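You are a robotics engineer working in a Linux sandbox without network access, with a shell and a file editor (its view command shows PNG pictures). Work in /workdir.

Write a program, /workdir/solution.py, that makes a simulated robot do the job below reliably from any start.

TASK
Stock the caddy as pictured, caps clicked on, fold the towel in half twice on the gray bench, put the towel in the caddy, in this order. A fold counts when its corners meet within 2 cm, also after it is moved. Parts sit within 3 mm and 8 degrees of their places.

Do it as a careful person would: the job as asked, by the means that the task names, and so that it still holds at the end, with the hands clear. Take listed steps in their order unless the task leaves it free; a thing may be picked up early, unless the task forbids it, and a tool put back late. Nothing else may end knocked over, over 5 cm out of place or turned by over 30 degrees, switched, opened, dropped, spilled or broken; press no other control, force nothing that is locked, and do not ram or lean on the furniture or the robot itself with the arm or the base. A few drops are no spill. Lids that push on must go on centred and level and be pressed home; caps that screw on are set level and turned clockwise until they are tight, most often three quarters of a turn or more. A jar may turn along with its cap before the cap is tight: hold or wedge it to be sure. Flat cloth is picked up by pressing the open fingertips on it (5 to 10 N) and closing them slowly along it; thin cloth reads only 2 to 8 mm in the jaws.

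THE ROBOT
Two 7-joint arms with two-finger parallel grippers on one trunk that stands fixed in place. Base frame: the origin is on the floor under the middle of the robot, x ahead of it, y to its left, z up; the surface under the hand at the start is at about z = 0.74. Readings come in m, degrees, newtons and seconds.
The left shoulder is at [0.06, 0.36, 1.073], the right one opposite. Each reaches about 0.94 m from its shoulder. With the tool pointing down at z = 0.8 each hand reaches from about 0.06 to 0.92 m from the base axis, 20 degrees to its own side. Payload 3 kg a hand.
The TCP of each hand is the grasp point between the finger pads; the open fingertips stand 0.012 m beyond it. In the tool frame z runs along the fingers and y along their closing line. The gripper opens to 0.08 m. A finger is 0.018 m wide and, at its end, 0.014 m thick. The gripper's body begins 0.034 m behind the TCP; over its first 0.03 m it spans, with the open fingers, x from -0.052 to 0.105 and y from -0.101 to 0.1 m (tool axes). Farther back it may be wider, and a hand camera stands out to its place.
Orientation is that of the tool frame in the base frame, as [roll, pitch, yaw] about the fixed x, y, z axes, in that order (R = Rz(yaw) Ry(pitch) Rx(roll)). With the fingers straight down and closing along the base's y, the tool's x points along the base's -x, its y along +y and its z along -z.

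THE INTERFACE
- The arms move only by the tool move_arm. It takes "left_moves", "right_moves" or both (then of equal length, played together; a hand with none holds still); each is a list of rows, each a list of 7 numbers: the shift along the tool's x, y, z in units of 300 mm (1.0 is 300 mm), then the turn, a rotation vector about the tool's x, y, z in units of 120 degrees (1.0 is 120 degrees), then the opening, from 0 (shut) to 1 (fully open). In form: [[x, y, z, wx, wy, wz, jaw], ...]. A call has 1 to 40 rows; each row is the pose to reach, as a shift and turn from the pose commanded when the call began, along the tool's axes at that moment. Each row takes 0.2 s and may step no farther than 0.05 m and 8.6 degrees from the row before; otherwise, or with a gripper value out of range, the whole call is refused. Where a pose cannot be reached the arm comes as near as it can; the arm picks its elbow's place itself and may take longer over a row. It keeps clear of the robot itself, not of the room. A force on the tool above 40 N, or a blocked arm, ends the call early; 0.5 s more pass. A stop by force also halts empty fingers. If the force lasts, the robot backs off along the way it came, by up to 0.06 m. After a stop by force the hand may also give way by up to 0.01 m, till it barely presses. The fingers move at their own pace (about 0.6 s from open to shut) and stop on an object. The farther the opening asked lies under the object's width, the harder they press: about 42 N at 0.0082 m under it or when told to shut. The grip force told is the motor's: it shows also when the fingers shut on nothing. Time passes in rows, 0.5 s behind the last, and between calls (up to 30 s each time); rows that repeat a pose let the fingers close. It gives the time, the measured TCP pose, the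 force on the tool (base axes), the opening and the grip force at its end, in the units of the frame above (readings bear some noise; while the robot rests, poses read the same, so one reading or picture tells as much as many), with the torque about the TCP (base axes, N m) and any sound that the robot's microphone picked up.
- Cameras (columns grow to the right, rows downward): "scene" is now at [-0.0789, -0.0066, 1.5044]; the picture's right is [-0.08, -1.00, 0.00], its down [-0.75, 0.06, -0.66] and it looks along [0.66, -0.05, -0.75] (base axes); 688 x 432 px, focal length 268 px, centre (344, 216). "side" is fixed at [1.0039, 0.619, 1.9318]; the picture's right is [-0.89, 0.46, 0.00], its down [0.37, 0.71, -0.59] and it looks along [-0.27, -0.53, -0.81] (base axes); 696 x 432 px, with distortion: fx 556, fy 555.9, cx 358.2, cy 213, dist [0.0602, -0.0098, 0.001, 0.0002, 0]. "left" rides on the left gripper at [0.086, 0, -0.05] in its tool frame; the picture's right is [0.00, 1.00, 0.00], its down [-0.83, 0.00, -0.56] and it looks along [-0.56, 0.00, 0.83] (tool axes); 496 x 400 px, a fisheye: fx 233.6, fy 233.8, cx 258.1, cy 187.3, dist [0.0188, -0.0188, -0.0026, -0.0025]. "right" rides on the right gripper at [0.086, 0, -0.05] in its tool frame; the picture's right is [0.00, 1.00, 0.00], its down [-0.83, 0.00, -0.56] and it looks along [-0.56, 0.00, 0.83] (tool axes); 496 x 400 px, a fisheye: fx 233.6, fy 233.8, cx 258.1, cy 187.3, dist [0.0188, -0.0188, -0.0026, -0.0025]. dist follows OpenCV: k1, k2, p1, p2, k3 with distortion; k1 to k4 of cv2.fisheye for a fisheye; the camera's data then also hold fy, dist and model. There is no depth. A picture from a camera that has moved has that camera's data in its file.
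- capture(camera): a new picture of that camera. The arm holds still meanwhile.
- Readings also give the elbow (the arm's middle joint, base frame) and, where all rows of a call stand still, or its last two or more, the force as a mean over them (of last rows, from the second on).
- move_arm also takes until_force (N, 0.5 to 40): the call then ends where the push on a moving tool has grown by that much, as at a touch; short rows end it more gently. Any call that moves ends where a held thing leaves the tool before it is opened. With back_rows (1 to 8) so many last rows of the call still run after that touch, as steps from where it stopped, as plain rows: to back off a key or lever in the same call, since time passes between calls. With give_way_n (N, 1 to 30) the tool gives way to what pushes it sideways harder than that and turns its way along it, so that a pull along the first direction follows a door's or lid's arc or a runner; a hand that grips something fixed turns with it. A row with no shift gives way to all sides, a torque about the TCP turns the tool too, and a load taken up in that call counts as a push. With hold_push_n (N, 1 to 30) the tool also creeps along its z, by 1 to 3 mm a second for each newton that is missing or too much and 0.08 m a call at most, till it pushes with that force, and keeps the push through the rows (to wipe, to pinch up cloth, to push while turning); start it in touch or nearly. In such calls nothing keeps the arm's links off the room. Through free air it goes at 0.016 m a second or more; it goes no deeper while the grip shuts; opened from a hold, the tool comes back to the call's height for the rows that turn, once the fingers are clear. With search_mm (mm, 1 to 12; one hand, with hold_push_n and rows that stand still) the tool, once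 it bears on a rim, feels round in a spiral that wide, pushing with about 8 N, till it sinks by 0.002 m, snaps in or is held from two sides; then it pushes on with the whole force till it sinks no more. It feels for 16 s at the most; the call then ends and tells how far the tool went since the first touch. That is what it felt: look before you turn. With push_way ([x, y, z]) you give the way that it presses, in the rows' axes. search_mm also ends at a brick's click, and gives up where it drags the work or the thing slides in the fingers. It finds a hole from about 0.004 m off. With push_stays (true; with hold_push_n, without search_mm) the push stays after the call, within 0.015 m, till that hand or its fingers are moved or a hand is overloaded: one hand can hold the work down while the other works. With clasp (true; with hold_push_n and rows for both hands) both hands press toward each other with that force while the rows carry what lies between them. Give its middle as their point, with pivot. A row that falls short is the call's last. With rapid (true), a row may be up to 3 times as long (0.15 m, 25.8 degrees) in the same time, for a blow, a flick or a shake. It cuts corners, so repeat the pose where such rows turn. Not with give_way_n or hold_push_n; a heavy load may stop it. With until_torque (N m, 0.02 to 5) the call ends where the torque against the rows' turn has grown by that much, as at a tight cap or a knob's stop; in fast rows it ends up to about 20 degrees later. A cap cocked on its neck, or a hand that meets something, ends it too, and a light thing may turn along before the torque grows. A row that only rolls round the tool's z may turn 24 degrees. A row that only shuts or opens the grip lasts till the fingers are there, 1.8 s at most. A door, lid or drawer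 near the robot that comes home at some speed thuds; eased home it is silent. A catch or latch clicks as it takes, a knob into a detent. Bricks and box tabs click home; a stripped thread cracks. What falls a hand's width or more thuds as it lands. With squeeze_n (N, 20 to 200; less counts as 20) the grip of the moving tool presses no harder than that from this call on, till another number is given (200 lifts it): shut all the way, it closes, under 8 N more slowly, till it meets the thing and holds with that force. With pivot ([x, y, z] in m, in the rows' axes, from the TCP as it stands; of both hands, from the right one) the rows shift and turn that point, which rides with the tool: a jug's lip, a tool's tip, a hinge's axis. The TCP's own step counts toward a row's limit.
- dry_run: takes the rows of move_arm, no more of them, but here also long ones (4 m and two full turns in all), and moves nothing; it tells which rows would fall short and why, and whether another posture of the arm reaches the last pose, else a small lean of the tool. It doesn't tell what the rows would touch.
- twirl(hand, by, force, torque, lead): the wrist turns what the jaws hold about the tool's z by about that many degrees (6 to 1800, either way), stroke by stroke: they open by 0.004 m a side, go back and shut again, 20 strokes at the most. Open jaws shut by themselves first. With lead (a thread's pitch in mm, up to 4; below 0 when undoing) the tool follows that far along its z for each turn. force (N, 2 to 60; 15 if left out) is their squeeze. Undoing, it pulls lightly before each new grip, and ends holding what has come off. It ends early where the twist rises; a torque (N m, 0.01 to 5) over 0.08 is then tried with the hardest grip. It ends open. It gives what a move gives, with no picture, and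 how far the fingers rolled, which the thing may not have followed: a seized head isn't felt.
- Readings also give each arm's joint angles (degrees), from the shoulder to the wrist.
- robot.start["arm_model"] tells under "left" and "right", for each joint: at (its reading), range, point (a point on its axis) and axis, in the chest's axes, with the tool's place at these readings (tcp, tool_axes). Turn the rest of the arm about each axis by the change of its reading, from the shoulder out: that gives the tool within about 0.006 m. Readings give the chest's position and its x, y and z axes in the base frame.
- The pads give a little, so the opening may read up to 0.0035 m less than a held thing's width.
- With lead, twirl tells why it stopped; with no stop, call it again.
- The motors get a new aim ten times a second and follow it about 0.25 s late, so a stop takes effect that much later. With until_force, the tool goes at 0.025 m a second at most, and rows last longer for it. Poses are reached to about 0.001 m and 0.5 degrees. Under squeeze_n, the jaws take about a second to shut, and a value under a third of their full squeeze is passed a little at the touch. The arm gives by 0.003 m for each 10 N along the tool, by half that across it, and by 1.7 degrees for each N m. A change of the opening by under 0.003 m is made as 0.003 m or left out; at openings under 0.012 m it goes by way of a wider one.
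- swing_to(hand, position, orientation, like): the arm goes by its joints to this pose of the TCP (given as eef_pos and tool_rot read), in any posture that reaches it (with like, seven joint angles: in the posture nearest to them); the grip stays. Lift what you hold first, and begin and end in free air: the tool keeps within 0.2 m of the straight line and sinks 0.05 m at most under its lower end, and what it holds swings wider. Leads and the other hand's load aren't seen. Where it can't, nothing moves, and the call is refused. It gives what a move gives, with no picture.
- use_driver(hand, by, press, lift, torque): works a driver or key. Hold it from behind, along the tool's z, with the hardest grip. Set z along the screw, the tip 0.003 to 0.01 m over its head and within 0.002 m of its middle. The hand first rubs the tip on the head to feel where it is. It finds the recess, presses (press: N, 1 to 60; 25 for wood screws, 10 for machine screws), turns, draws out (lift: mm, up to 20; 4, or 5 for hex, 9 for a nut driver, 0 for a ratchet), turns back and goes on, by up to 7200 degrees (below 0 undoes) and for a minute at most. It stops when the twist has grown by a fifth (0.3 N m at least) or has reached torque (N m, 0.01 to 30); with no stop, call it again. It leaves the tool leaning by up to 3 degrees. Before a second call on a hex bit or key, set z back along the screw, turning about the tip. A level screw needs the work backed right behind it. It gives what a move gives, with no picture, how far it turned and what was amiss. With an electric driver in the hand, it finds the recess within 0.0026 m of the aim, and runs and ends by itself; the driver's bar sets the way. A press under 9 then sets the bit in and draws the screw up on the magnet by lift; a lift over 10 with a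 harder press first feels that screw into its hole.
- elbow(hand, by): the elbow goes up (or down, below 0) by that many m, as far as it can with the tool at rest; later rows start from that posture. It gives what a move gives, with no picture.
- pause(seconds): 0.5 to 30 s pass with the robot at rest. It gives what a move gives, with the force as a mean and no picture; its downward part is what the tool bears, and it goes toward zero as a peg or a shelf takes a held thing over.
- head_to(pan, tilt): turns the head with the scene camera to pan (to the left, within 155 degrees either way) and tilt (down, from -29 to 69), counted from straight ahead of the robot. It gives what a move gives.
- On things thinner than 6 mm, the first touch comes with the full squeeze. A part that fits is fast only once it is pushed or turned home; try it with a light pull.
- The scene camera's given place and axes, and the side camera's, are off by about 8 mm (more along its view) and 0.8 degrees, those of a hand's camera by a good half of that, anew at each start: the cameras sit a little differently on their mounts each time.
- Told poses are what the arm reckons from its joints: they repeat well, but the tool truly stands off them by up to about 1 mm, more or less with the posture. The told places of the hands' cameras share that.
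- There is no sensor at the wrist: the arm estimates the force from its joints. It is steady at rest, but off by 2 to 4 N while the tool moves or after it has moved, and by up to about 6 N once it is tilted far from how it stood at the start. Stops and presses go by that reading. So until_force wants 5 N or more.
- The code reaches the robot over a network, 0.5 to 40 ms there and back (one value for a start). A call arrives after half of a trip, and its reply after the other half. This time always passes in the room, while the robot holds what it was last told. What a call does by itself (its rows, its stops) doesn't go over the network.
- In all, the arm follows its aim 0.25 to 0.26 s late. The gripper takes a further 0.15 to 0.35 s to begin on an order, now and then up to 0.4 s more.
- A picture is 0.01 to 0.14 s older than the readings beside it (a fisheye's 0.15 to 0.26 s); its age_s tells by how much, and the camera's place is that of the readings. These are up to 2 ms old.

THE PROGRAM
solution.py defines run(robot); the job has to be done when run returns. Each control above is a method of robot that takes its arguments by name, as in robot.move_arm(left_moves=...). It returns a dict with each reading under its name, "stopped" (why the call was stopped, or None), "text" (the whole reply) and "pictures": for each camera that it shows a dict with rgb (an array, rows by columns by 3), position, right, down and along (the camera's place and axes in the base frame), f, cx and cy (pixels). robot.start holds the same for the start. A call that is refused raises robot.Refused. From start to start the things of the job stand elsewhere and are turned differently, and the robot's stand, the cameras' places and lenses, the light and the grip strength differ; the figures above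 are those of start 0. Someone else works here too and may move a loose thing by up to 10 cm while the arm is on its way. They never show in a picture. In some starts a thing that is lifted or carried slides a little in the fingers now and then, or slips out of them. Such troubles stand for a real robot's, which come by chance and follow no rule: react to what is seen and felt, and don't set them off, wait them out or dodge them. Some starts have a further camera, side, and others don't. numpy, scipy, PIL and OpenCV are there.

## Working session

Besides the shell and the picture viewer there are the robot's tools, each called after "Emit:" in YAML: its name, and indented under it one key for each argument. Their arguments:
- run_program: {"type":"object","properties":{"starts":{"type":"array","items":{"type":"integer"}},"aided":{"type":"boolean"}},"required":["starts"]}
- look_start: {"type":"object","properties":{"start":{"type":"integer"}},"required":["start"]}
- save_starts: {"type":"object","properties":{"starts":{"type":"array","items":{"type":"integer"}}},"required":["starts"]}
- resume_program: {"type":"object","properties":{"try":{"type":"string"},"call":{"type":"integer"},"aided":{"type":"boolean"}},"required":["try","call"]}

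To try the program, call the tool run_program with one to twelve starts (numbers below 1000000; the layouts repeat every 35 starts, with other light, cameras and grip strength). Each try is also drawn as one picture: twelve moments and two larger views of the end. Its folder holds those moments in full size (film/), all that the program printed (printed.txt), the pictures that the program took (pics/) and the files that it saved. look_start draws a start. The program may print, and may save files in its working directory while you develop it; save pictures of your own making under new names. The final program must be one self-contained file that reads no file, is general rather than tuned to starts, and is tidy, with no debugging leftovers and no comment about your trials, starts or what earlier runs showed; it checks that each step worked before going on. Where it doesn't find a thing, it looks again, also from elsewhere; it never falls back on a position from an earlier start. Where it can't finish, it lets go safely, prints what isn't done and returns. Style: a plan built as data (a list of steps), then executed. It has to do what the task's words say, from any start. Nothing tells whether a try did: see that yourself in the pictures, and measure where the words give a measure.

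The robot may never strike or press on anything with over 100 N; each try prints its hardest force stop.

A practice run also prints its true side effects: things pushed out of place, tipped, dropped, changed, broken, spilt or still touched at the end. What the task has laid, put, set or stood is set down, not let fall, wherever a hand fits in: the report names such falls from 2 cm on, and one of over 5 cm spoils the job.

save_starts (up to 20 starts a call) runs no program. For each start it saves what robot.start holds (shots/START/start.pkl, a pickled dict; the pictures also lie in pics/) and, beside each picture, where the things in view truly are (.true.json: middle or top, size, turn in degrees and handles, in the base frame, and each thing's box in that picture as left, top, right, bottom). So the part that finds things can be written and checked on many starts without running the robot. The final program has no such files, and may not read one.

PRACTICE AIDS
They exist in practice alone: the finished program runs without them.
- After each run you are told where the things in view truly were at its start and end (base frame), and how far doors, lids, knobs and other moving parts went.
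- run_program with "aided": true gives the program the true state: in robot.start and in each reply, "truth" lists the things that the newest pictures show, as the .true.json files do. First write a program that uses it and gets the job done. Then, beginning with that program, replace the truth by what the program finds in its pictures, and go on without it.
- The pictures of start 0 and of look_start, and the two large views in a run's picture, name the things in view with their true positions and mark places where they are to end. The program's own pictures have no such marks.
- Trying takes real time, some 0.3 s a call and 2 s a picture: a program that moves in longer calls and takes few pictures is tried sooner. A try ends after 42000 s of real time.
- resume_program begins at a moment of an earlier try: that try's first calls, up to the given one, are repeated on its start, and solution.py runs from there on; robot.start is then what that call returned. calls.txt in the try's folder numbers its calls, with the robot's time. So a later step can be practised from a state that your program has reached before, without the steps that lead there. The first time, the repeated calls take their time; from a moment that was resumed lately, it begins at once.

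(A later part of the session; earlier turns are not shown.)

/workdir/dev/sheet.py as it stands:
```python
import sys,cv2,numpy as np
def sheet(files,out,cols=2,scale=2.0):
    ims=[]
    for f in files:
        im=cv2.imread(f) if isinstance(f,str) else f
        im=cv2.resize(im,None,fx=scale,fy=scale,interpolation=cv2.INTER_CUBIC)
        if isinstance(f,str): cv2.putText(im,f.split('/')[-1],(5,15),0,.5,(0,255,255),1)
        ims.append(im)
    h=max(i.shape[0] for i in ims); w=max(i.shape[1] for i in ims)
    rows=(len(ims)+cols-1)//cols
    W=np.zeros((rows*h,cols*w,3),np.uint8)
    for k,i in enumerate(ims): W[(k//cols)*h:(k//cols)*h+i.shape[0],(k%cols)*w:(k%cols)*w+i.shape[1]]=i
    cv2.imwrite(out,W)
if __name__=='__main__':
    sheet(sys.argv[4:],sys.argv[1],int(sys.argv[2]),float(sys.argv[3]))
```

View /workdir/dev/a.png

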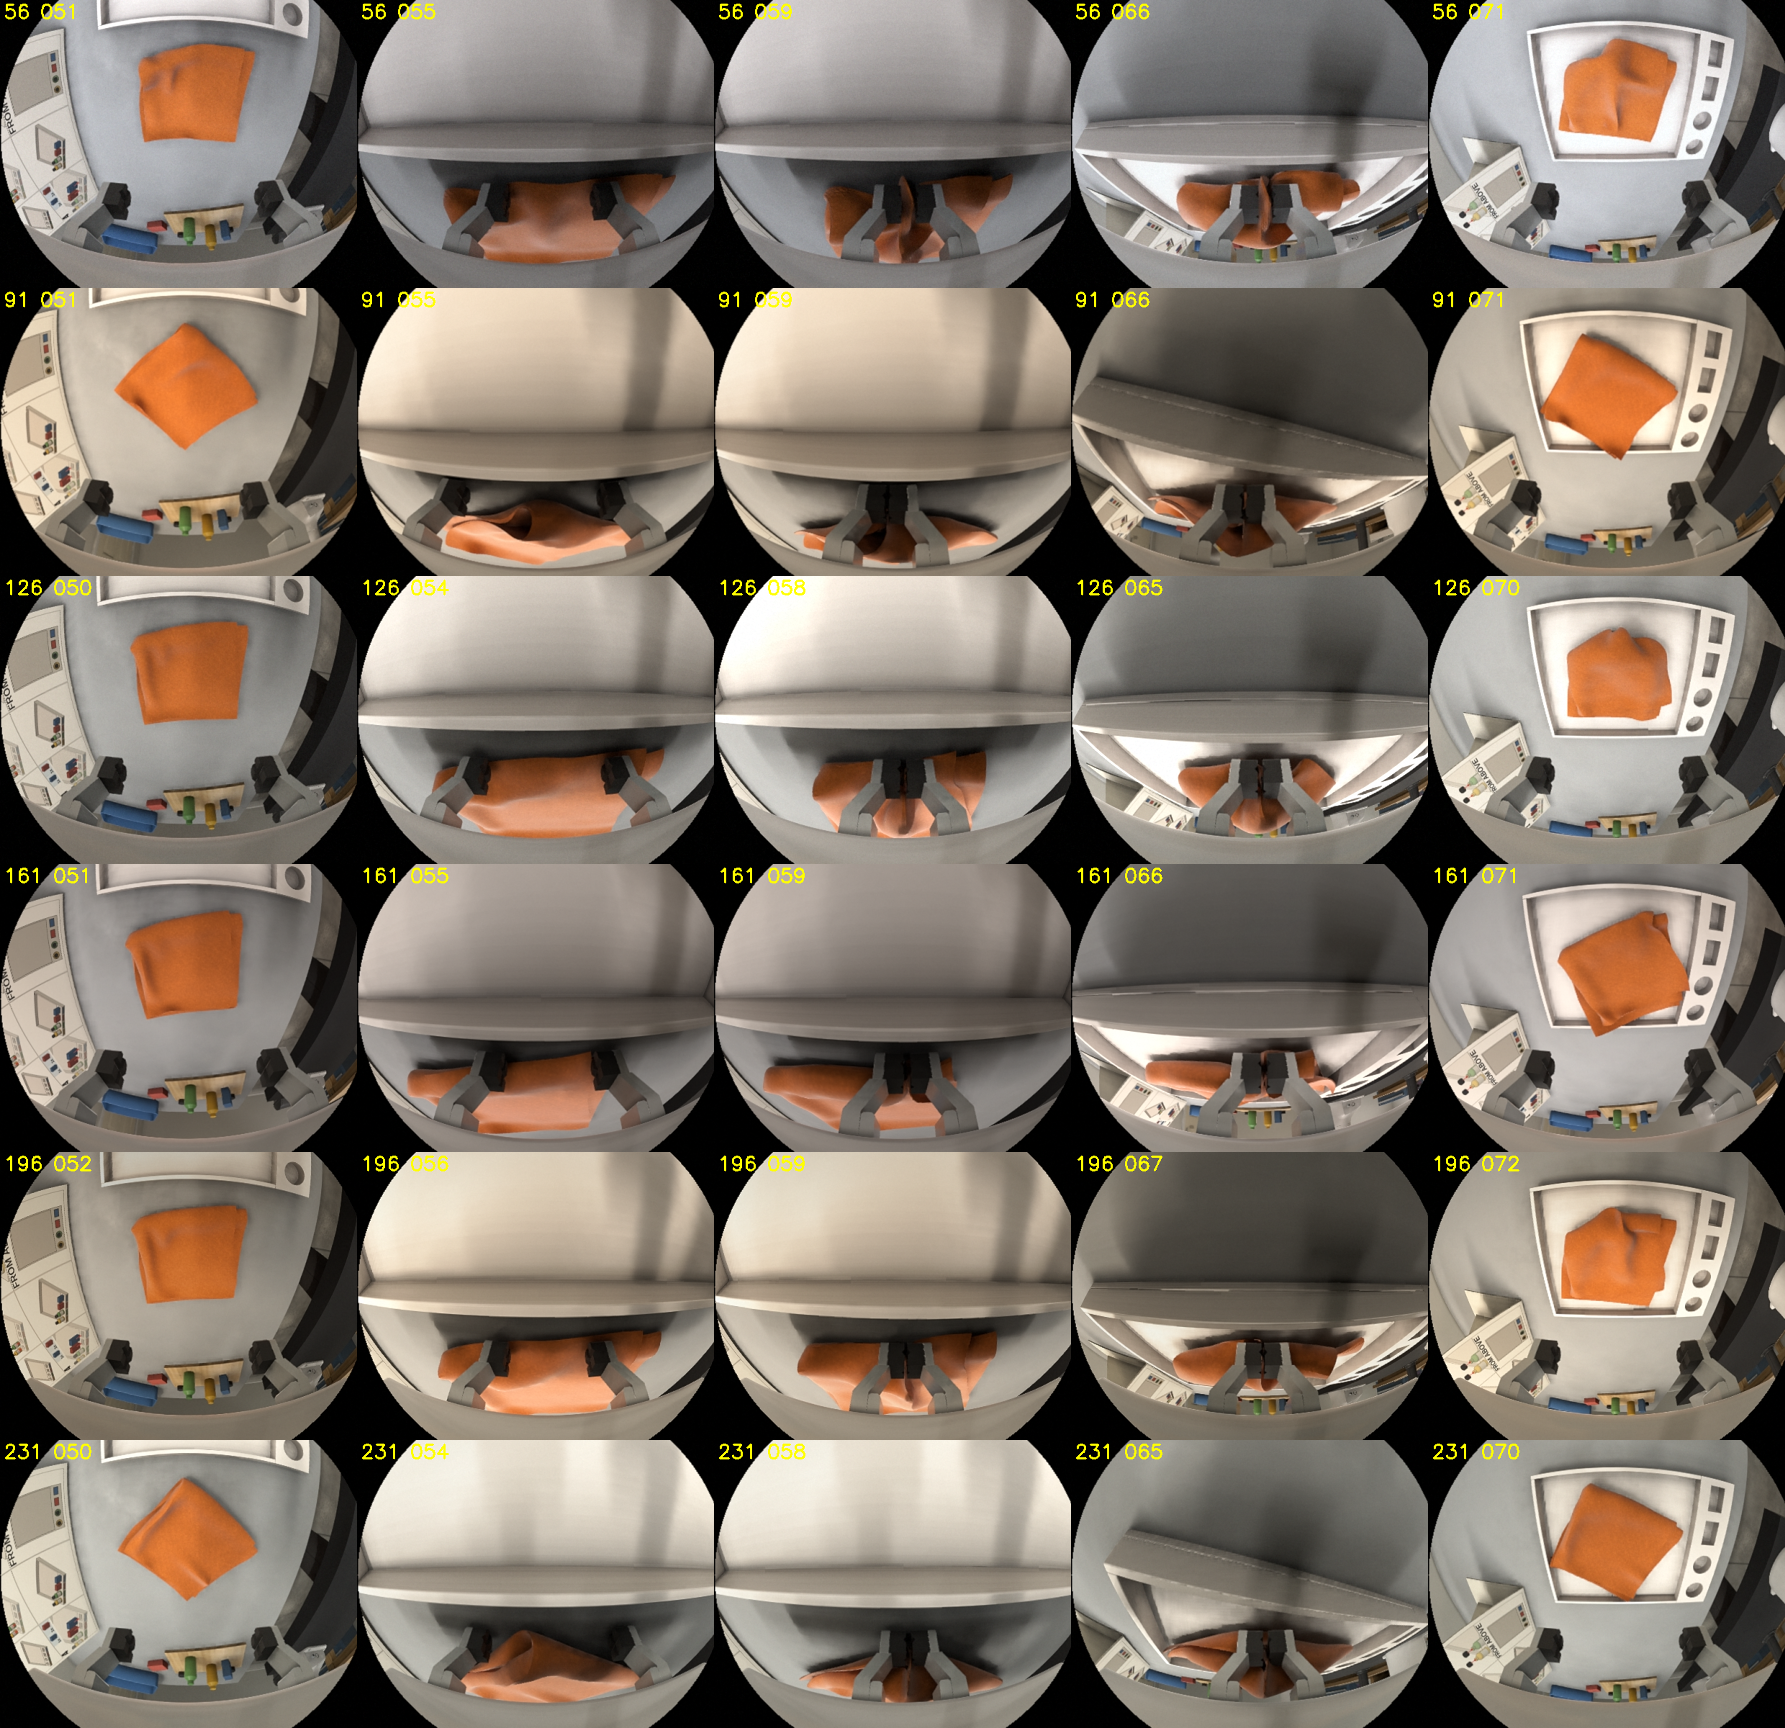

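```bash
cd /workdir && ls && cat src/a_geom.py src/b_camera.py && cat dev/xcore.py
```

```text
dev
log.txt
pics
runs
shots
solution.py
src
start0
"""Stock the caddy, fold the towel in half twice on the bench and lay it in the caddy."""
import itertools

import cv2
import numpy as np
from scipy import ndimage, optimize
from scipy.spatial.transform import Rotation

X, Y, Z = np.eye(3)
HANDS = ("left", "right")
SIDE = {"left": 1, "right": -1}


# ---------------------------------------------------------------- geometry

def unit(v):
    v = np.asarray(v, float)
    return v / np.linalg.norm(v, axis=-1, keepdims=True)


def norm(v):
    return np.linalg.norm(v, axis=-1)


def level(v):
    """The horizontal unit vector along v."""
    return unit([v[0], v[1], 0.0])


def at_height(p, z):
    return np.array([p[0], p[1], z])


def turn(axis, degrees):
    return Rotation.from_rotvec(np.asarray(axis, float) * degrees, degrees=True).as_matrix()


def heading(degrees):
    return np.array([np.cos(np.radians(degrees)), np.sin(np.radians(degrees)), 0.0])


def bearing(v):
    return np.degrees(np.arctan2(v[1], v[0]))


def wrap(degrees, period=360.0):
    return (degrees + period / 2) % period - period / 2


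def pose(p, rot):
    t = np.eye(4)
    t[:3, :3], t[:3, 3] = rot, p
    return t


def shifted(t, by):
    return pose(t[:3, 3] + by, t[:3, :3])


def inverse(t):
    return pose(-t[:3, :3].T @ t[:3, 3], t[:3, :3].T)


def apply(t, points):
    return np.asarray(points) @ t[:3, :3].T + t[:3, 3]


def down(yaw=0.0):
    """Fingers straight down; at yaw 0 they close along y and the camera is on the robot's side."""
    return turn(Z, yaw) @ np.diag([-1.0, 1.0, -1.0])


def angle_between(a, b):
    return np.degrees(Rotation.from_matrix(a[:3, :3].T @ b[:3, :3]).magnitude())


def blend(a, b, s):
    spin = Rotation.from_matrix(a[:3, :3].T @ b[:3, :3]).as_rotvec()
    return pose(a[:3, 3] + (b[:3, 3] - a[:3, 3]) * s, a[:3, :3] @ Rotation.from_rotvec(spin * s).as_matrix())


class Arm:
    """Kinematics of one arm, for many postures at once; angles in radians."""

    def __init__(self, start, hand):
        model = start["arm_model"][hand]
        chest = pose(start["chest position"], np.array(start["chest axes"]).T)
        self.hand = hand
        self.zero = np.radians(model["at"])
        self.low, self.high = np.radians(model["range"]).T
        self.points = apply(chest, model["point"])
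        self.axes = unit(np.array(model["axis"]) @ chest[:3, :3].T)
        self.tool = chest @ pose(model["tcp"], np.array(model["tool_axes"]).T)
        self.cross = np.array([np.cross(np.eye(3), a) for a in self.axes])
        self.base = self.points[0]

    def forward(self, q):
        """Tool rotations and places, and each joint's axis and point."""
        d = q - self.zero
        rot, pos = np.tile(np.eye(3), (len(q), 1, 1)), np.zeros((len(q), 3))
        axes, points = [], []
        for i, k in enumerate(self.cross):
            axes.append(rot @ self.axes[i])
            points.append(rot @ self.points[i] + pos)
            step = np.eye(3) + np.sin(d[:, i, None, None]) * k + (1 - np.cos(d[:, i, None, None])) * (k @ k)
            rot = rot @ step
            pos = points[-1] - rot @ self.points[i]
        return rot @ self.tool[:3, :3], rot @ self.tool[:3, 3] + pos, np.stack(axes, 1), np.stack(points, 1)

    def seed(self, targets):
        """Elbow-up postures that face the targets, with the last joint turned to suit."""
        wrist = targets[:, :3, 3] - 0.2 * targets[:, :3, 2] - self.base
        q = np.tile(np.radians([0.0, 25, 0, 110, 0, 45, 0]), (len(targets), 1))
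        q[:, 0] = np.arctan2(wrist[:, 1], wrist[:, 0]) * self.axes[0, 2]
        rot, _, axes, _ = self.forward(q)
        want, have, spin = targets[:, :3, 0], rot[:, :, 0], axes[:, 6]
        roll = np.arctan2(np.sum(np.cross(have, want) * spin, 1), np.sum(have * want, 1))
        middle = (self.low[6] + self.high[6]) / 2
        q[:, 6] = wrap(roll - middle, 2 * np.pi) + middle
        return q

    def solve(self, targets, q=None, rounds=30):
        """Elbow-up postures for the targets, and the room (degrees) each leaves to the joints' ends."""
        targets = np.asarray(targets).reshape(-1, 4, 4)
        q = self.seed(targets) if q is None else np.array(np.broadcast_to(q, (len(targets), 7)))
        for i in range(rounds + 1):
            rot, pos, axes, points = self.forward(q)
            spin = Rotation.from_matrix(targets[:, :3, :3] @ rot.transpose(0, 2, 1)).as_rotvec()
            error = np.hstack([targets[:, :3, 3] - pos, 0.3 * spin])
            if i == rounds:
                break
            jac = np.concatenate([np.cross(axes, pos[:, None] - points), 0.3 * axes], 2).transpose(0, 2, 1)
            jt = jac.transpose(0, 2, 1)
            inv = jt @ np.linalg.inv(jac @ jt + 2e-4 * np.eye(6))
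            wish = np.zeros_like(q)
            if i < rounds - 6:
                wish[:, 2] = -0.5 * q[:, 2]
            step = wish + (inv @ (error - (jac @ wish[..., None])[..., 0])[..., None])[..., 0]
            q = q + step * np.minimum(1, 0.4 / (np.abs(step).max(1, keepdims=True) + 1e-9))
        room = np.minimum(q - self.low, self.high - q)
        room[:, 3] = np.minimum(room[:, 3], q[:, 3] - np.radians(30))
        return q, np.where(norm(error) < 0.001, np.degrees(room.min(1)), -1000 * norm(error))


# ---------------------------------------------------------------- cameras

class View:
    """One picture with the place and lens of its camera."""

    def __init__(self, picture, hand=None):
        self.rgb = np.asarray(picture["rgb"])
        self.hand = hand
        self.eye = np.array(picture["position"], float)
        axes = np.array([picture["right"], picture["down"], picture["along"]], float)
        u, _, vt = np.linalg.svd(axes)
        self.axes = u @ vt
        self.focal = np.array([picture["f"], picture.get("fy", picture["f"])])
        self.centre = np.array([picture["cx"], picture["cy"]])
        self.fisheye = picture.get("model") == "fisheye"
        self.dist = np.array(picture["dist"][:4]) if self.fisheye else np.zeros(4)
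        self.size = np.array(self.rgb.shape[1::-1])

    def bend(self, angle):
        return angle * (1 + sum(k * angle ** (2 * i + 2) for i, k in enumerate(self.dist)))

    def project(self, points):
        c = (np.asarray(points) - self.eye) @ self.axes.T
        r = np.maximum(norm(c[..., :2]), 1e-9)
        angle = np.minimum(np.arctan2(r, c[..., 2]), 1.5)
        radius = self.bend(angle) if self.fisheye else np.tan(angle)
        return c[..., :2] * (radius / r)[..., None] * self.focal + self.centre

    def rays(self, pixels):
        d = (np.asarray(pixels, float) - self.centre) / self.focal
        r = np.maximum(norm(d), 1e-9)
        angle = np.arctan(r)
        if self.fisheye:
            table = np.linspace(0, 1.4, 400)
            angle = np.interp(r, self.bend(table), table)
        return np.concatenate([d * (np.sin(angle) / r)[..., None], np.cos(angle)[..., None]], -1) @ self.axes

    def on_plane(self, pixels, z):
        d = self.rays(pixels)
        return self.eye + d * ((z - self.eye[2]) / np.minimum(d[..., 2], -1e-3))[..., None]

    def sample(self, points, image=None):
        """The picture's values at a two-dimensional array of places."""
        px = self.project(points).astype(np.float32)
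        return cv2.remap(self.rgb if image is None else image, px[..., 0], px[..., 1], cv2.INTER_LINEAR)
import numpy as np, time, pickle, cv2
from scipy.spatial.transform import Rotation as Rot
np.set_printoptions(precision=4,suppress=True,linewidth=200)
def pose(p,R):
    T=np.eye(4);T[:3,:3]=R;T[:3,3]=p;return T
_f=open('log.txt','w')
def print(*a):
    _f.write(' '.join(map(str,a))+'\n'); _f.flush()
DOWN=np.diag([-1.,1,-1])
def Rz(a): return Rot.from_euler('z',a,degrees=True).as_matrix()
def Ry(a): return Rot.from_euler('y',a,degrees=True).as_matrix()
def Rx(a): return Rot.from_euler('x',a,degrees=True).as_matrix()
def blend(A,B,t):
    rv=Rot.from_matrix(A[:3,:3].T@B[:3,:3]).as_rotvec()
    return pose(A[:3,3]+(B[:3,3]-A[:3,3])*t,A[:3,:3]@Rot.from_rotvec(rv*t).as_matrix())
def ang(A,B): return np.degrees(Rot.from_matrix(A[:3,:3].T@B[:3,:3]).magnitude())
class Bot:
    def __init__(s,robot):
        s.r=robot; s.last=robot.start; s.log=[]
        s.cmd={h:s.meas(h) for h in('left','right')}; s.jaw={h:min(1,s.last[h+'_gripper_width']/.08) for h in('left','right')}
    def meas(s,h):
        return pose(s.last[h+'_eef_pos'],Rot.from_euler('xyz',s.last[h+'_tool_rot'],degrees=True).as_matrix())
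    def rows(s,h,Ts,jaws):
        A=np.linalg.inv(s.cmd[h]); out=[]
        for T,j in zip(Ts,jaws):
            D=A@T
            out.append([*map(float,D[:3,3]/.3),*map(float,Rot.from_matrix(D[:3,:3]).as_rotvec(degrees=True)/120),float(j)])
        return out
    def go(s,paths,jaw=None,step=.04,n=None,ramp=False,quiet=True,**kw):
        paths={h:(p if isinstance(p,list) else [p]) for h,p in paths.items()}
        m=len(next(iter(paths.values()))); tr={h:[] for h in paths}; prev=dict(s.cmd)
        for i in range(m):
            k=n or int(max(max(1,np.ceil(np.linalg.norm(p[i][:3,3]-prev[h][:3,3])/step),np.ceil(ang(p[i],prev[h])/8)) for h,p in paths.items()))
            for h,p in paths.items():
                tr[h]+=[blend(prev[h],p[i],(j+1)/k) for j in range(k)]; prev[h]=p[i]
        N=len(tr[h]); J={h:(np.linspace(s.jaw[h],jaw,N+1)[1:] if ramp else [s.jaw[h] if jaw is None else jaw]*N) for h in paths}
        for a in range(0,N,40):
            s.last=s.r.move_arm(**{h+'_moves':s.rows(h,tr[h][a:a+40],J[h][a:a+40]) for h in paths},**kw)
            for h in paths:
                s.jaw[h]=J[h][a:a+40][-1]; T=tr[h][a:a+40][-1]; M=s.meas(h)
                s.cmd[h]=M if s.last['stopped'] or ang(M,T)>3 or 'hold_push_n' in kw or np.linalg.norm(M[:3,3]-T[:3,3])>.004 else T
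            if s.last['stopped']: break
        if not quiet:
          for h in paths:
            print('go',h,paths[h][-1][:3,3],'n',N,'->',s.last[h+'_eef_pos'],s.last[h+'_tool_rot'],'F',s.last[h+'_force'],'w',s.last[h+'_gripper_width'],s.last[h+'_gripper_force'],str(s.last['stopped'])[:90],'t',s.last['time'])
        ex=[l for l in s.last['text'].split('\n') if not l.startswith(('time','left_','right_','chest','head','stop')) and 'joints allow' not in l]
        if ex: print('   ',ex)
        s.log.append(s.last)
        return s.last
    def up(s,hs,dz,**kw): return s.go({h:pose(s.cmd[h][:3,3]+[0,0,dz],s.cmd[h][:3,:3]) for h in hs},**kw)
    def cap(s,c):
        r=s.r.capture(camera=c); s.log.append(r); return r
    def towel(s,c='side'):
        r=s.cap(c); t=[t for t in r['truth'] if t['name']=='towel']
        if t: s.tw=t[0]; return np.array(t[0]['own_corners'])
        if t: print('   towel',t[0]['own_corners'],t[0].get('top_z'),t[0].get('lies_open'),{k:v for k,v in t[0].items() if k not in('name','centre','corners','own_corners','top_z','lies_open','box')}); return np.array(t[0]['own_corners'])
    def save(s): pickle.dump([s.r.start]+s.log,open('log.pkl','wb'))
```

```bash
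cd /workdir && wc dev/xcloth.py && grep -n "^def " dev/xcloth.py && cat dev/lib.py dev/mk.sh dev/xres.py dev/listing2.py
```

```text
  645  2097 41878 dev/xcloth.py
3:def unit(v): v=np.array(v,float); return v/np.linalg.norm(v)
4:def at(p,z): return np.array([p[0],p[1],z])
5:def facing(y):
9:def mm(v): return np.round(np.array(v)*1000).astype(int).tolist()
10:def gaps(b,tag):
17:def touch(b,h,z=.742):
20:def close(b,H,F,n,shift=None):
27:def lay(b,H,way,travel,end_z,tilt,n=12,flat=.04,step=.025):
36:def letgo(b,H,way,Rs,fw=.03,jaw=1):
40:def fold1(b,w=.045,F=6,iy=.05,tilt=15,zend=.775,travel=.24,bias=0,fw=.03,xs=.10,mix=0):
54:def fold2(b,C,w=.08,dx=0,F=10,n=14,bias=0,tilt=15,zend=.78,travel=.24,fw=.03,pics=True):
67:def start_no():
70:def lean(axis,a): return Rot.from_rotvec(np.array(axis)*a,degrees=True).as_matrix()
71:def fold2b(b,C,w=.048,F=16,n=14,bias=0,tilt=15,zend=.778,travel=.24,fw=.03,a=12,i0=.022,i1=.025,far='right',ys=.16):
93:def edge_pinch(b,h,E,out,R,reach=.041,w=.056,F=10,n=14,tip=1.5,z0=.768):
105:def fold2c(b,C,reach=.041,w=.056,F=10,tip=1.5,k=.7,tilt=20,zend=.772,short=.04,dx=0):
118:def hd(a): return np.array([np.cos(np.radians(a)),np.sin(np.radians(a)),0])
119:def cam(d): return Rz(np.degrees(np.arctan2(-d[1],-d[0])))@DOWN
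120:def rel(C,c,u,e): return [mm([(p-c)@u,(p-c)@e]) for p in C]
121:def gaps2(b,tag,u,e,c=None):
127:def fold1r(b,th=-45,off=(-.02,.02),w=.045,F=6,iy=.05,t0=20,tilt=15,zend=.775,d0=-.13,d1=.08,fw=.03,side=0,sp=1):
147:def fold2d(b,C,reach=.041,w=.056,F=10,tip=2,k=.7,tilt=10,zend=.772,short=.04,a=17,i0=.022,i1=.022,W=.163,rj=1,back=0):
175:def fold2m(b,C,w=.05,F=20,n=14,a=17,i0=.02,i1=.025,W=.163,t0=10,tilt=15,zend=.778,d0=-.12,d1=.09,fw=.03,bias=0,stage=0):
204:def fold2z(b,C,mode='z',reach=.041,w=.056,F=10,tip=2,k=.7,tilt=15,zend=.775,short=.04,a=17,i0=.035,i1=.015,W=.163,rj=.6,fw=.02,lat=0,iron=0):
237:def push_pinch(b,H,out,w,F,n=11,end=.003,lag=1):
248:def fold2e(b,C,reach=.041,w=.056,F=10,tip=2,k=.7,tilt=10,zend=.772,short=.042,a=17,i0=.02,i1=.018,W=.163,rj=.5,lat=0,iron=.764,pics=True):
274:def transfer(b,C,u,e,along=.08,reach=.041,w=.056,F=10,tip=2,zc=.79,zend=.775,tilt=10,fw=.025):
289:def shut(b,H,w,F,n=10,to=0):
297:def fold2h(b,C,mode='edge',reach=.041,w=.056,F=10,tip=3,roll=32,a=15,ws=.045,Fs=10,sp=.158,t0=10,tilt=10,zend=.78,d0=-.10,d1=.11,fw=.03,pull=0,i0=.018,F1=3,F2=18):
333:def fold2v(b,C,w=.05,F=12,a=2,i0=.02,i1=.022,W=.163,t0=10,tilt=15,zend=.778,d0=-.13,d1=.07,fw=.03,bias=0,zh=.935,pics=True):
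363:def transfer2(b,C,u,e,along=.08,reach=.041,w=.056,F=10,tip=8,zc=.80,zend=.775,tilt=10,fw=.025):
378:def peek(b,h,p,d,dist=.12,z=.80,back=True):
383:def fold2w(b,C,w=.08,F=12,a=2,i0=.02,i1=.022,W=.163,t0=10,tilt=15,zend=.778,d0=-.14,fw=.07,bias=0,zh=.915,sq=200,n=12,extra=0):
411:def topviews(b,C,u,e):
416:def fold2f(b,C,u,rR=.0485,rL=.058,w=.058,F=10,tip=3,k=.7,tilt=10,zend=.772,short=.042,aL=22,aR=0,i0=.02,i1=.02,W=.163,rj=.75,lat=.004,iron=.763,sq=200,pk=True,stroke=.095,ironL=.778,strokeL=.08):
446:def bay_of(b): return np.array([t for t in b.r.start['truth'] if t['name']=='caddy' and 'centre' in t][0]['centre'])+[.029,0,0]
447:def slide(b,C,u,e,F=6):
453:def transfer3(b,C,u,e,along=.08,reach=.046,w=.058,F=10,tip=8,zc=.795,zend=.775,tilt=10,fw=.07,end=.004):
466:def orange(rgb):
468:def extent(b,h,u,e,z=.748):
471:def slide2(b,C,u,e,un,dy=.27,F=6):
478:def transfer4(b,C,u,e,dx=0,reach=.046,w=.058,F=10,tip=8,zc=.795,zend=.775,tilt=10,end=.004,sym=False,dy=.27):
492:def fold2s(b,C,u,rR=.0485,w=.058,F=10,tip=3,k=.7,tilt=10,zend=.772,short=.042,i0=.08,rj=.75,lat=.004,iron=.761,stroke=.095,skew=.08):
512:def fold2g(b,C,u,rR=.0485,rL=.058,w=.058,F=10,tip=3,k=.7,tilt=10,zend=.772,short=.042,aL=22,aR=0,i0=.02,i1=.02,W=.163,rj=.75,lat=.004,zs=.778,stroke=.06,iron=0,one=False,skew=.08,pic=False):
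541:def press(b,p,R,F=10,jaw=0,n=4,drag=None):
545:def crease(b,C,u,e):
549:def g(b,tag,u,e):
553:def note(t): REC.setdefault('l',[]).append(t)
554:def widths(b,H): note('w'+','.join('%.1f'%(b.last[h+'_gripper_width']*1000) for h in H))
555:def fold2k(b,C,u,rR=.0485,rL=.056,w=.058,F=10,tip=3,k=.7,tilt=10,zend=.772,short=.046,aL=16,i0=.022,i1=.042,W=.163,lat=.004,zR=.764,zL=.774,stroke=.075,wo=.05,sq=200):
583:def transfer5(b,C,u,e,dx=0,reach=.046,w=.058,F=10,tip=8,zc=.795,zend=.775,tilt=10,end=.004,sym=False,dy=.27,wo=.04):
597:def transfer6(b,C,u,e,closed=False,d=.026,F=5,zc=.80,zend=.775,dy=.26,wo=.06,sq=200,curve=.04,tilt=15):
619:def transfer7(b,C,u,e,closed=False,d=.004,dx=0,w=.05,F=8,zc=.795,zend=.772,dy=.24,wo=.06,tilt=15):
640:def run(robot):
import sys,json,glob,pickle,os
sys.path.insert(0,'/workdir/dev')
for f in sorted(glob.glob('/workdir/src/[ab]_*.py')): exec(open(f).read())
from sheet import sheet
np.set_printoptions(precision=4,suppress=True,linewidth=200)
def load(f):
    d=json.load(open(f[:-4]+'.json')); d['rgb']=cv2.imread(f)[...,::-1].copy(); return View(d)
def top(v,c,u,z,half=(.2,.2),res=.001):
    "rectified: picture up = u"
    e=np.cross(u,Z); a=np.arange(half[0],-half[0],-res); b=np.arange(-half[1],half[1],res)
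    P=at_height(c,z)+a[:,None,None]*u+b[None,:,None]*e
    return v.sample(P)[...,::-1].copy()
#!/bin/bash
cd /workdir; cat src/a_geom.py src/b_camera.py dev/xcore.py dev/xcloth.py > solution.py; cat >> solution.py
import sys,glob,cv2,re
sys.path.insert(0,'/workdir/dev')
from sheet import sheet
runs=sorted(glob.glob("/workdir/runs/"+sys.argv[1]+"_*"),key=lambda r:int(r.split('start')[-1]))
pick=[int(a) for a in sys.argv[2].split(',')]; cols=int(sys.argv[3]); ims=[]
for R in runs:
    for l in open(R+'/log.txt'):
        if l.startswith(('R ','P ','    [','Trace')) or 'Error' in l: print(re.sub(r"(held|open|flap)\[[^]]*\] ","",l.rstrip())[:400] if len(sys.argv)>4 else l.rstrip()[:400])
    fs=[f for f in sorted(glob.glob(R+'/pics/*.png')) if '/000' not in f and 'side' not in f]
    for i in pick:
        if i>=len(fs): continue
        im=cv2.imread(fs[i]); cv2.putText(im,R.split('start')[-1]+' '+fs[i].split('/')[-1][:3],(5,25),0,.9,(0,255,255),2); ims.append(im)
sheet(ims,'/workdir/dev/a.png',cols,3.6/cols)
import json,glob,sys,pickle
import numpy as np
for s in map(int,sys.argv[1:]):
    seen={}
    d=pickle.load(open(f'shots/{s}/start.pkl','rb'))
    for f in sorted(glob.glob(f'shots/{s}/pics/*.true.json')):
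        for t in json.load(open(f))['things']:
            k=(t['name'],tuple(t.get('centre',t.get('top'))))
            seen[k]=t
    out=[]
    tw=[t for k,t in seen.items() if t['name']=='towel'][0]
    c=np.array(tw['centre'])
    out.append(f"{s} {'S' if 'side' in d['pictures'] else '-'} towel{c[:2]}")
    for k,t in sorted(seen.items()):
        n=t['name']
        if n in('towel','gray bench') or 'top' in t: continue
        p=np.array(t['centre'])
        nm={'black bottle cap':'cap','care goods board':'board','care kit leaflet':'leaf'}.get(n,n.split()[0] if n!='towel tub' else 'tub')
        out.append(f"{nm}({(p[0]-c[0])*1000:.0f},{(p[1]-c[1])*1000:.0f},{p[2]*1000-740:.0f};{t['yaw']:.0f},{t['tilt']})")
    print(' '.join(out))
```

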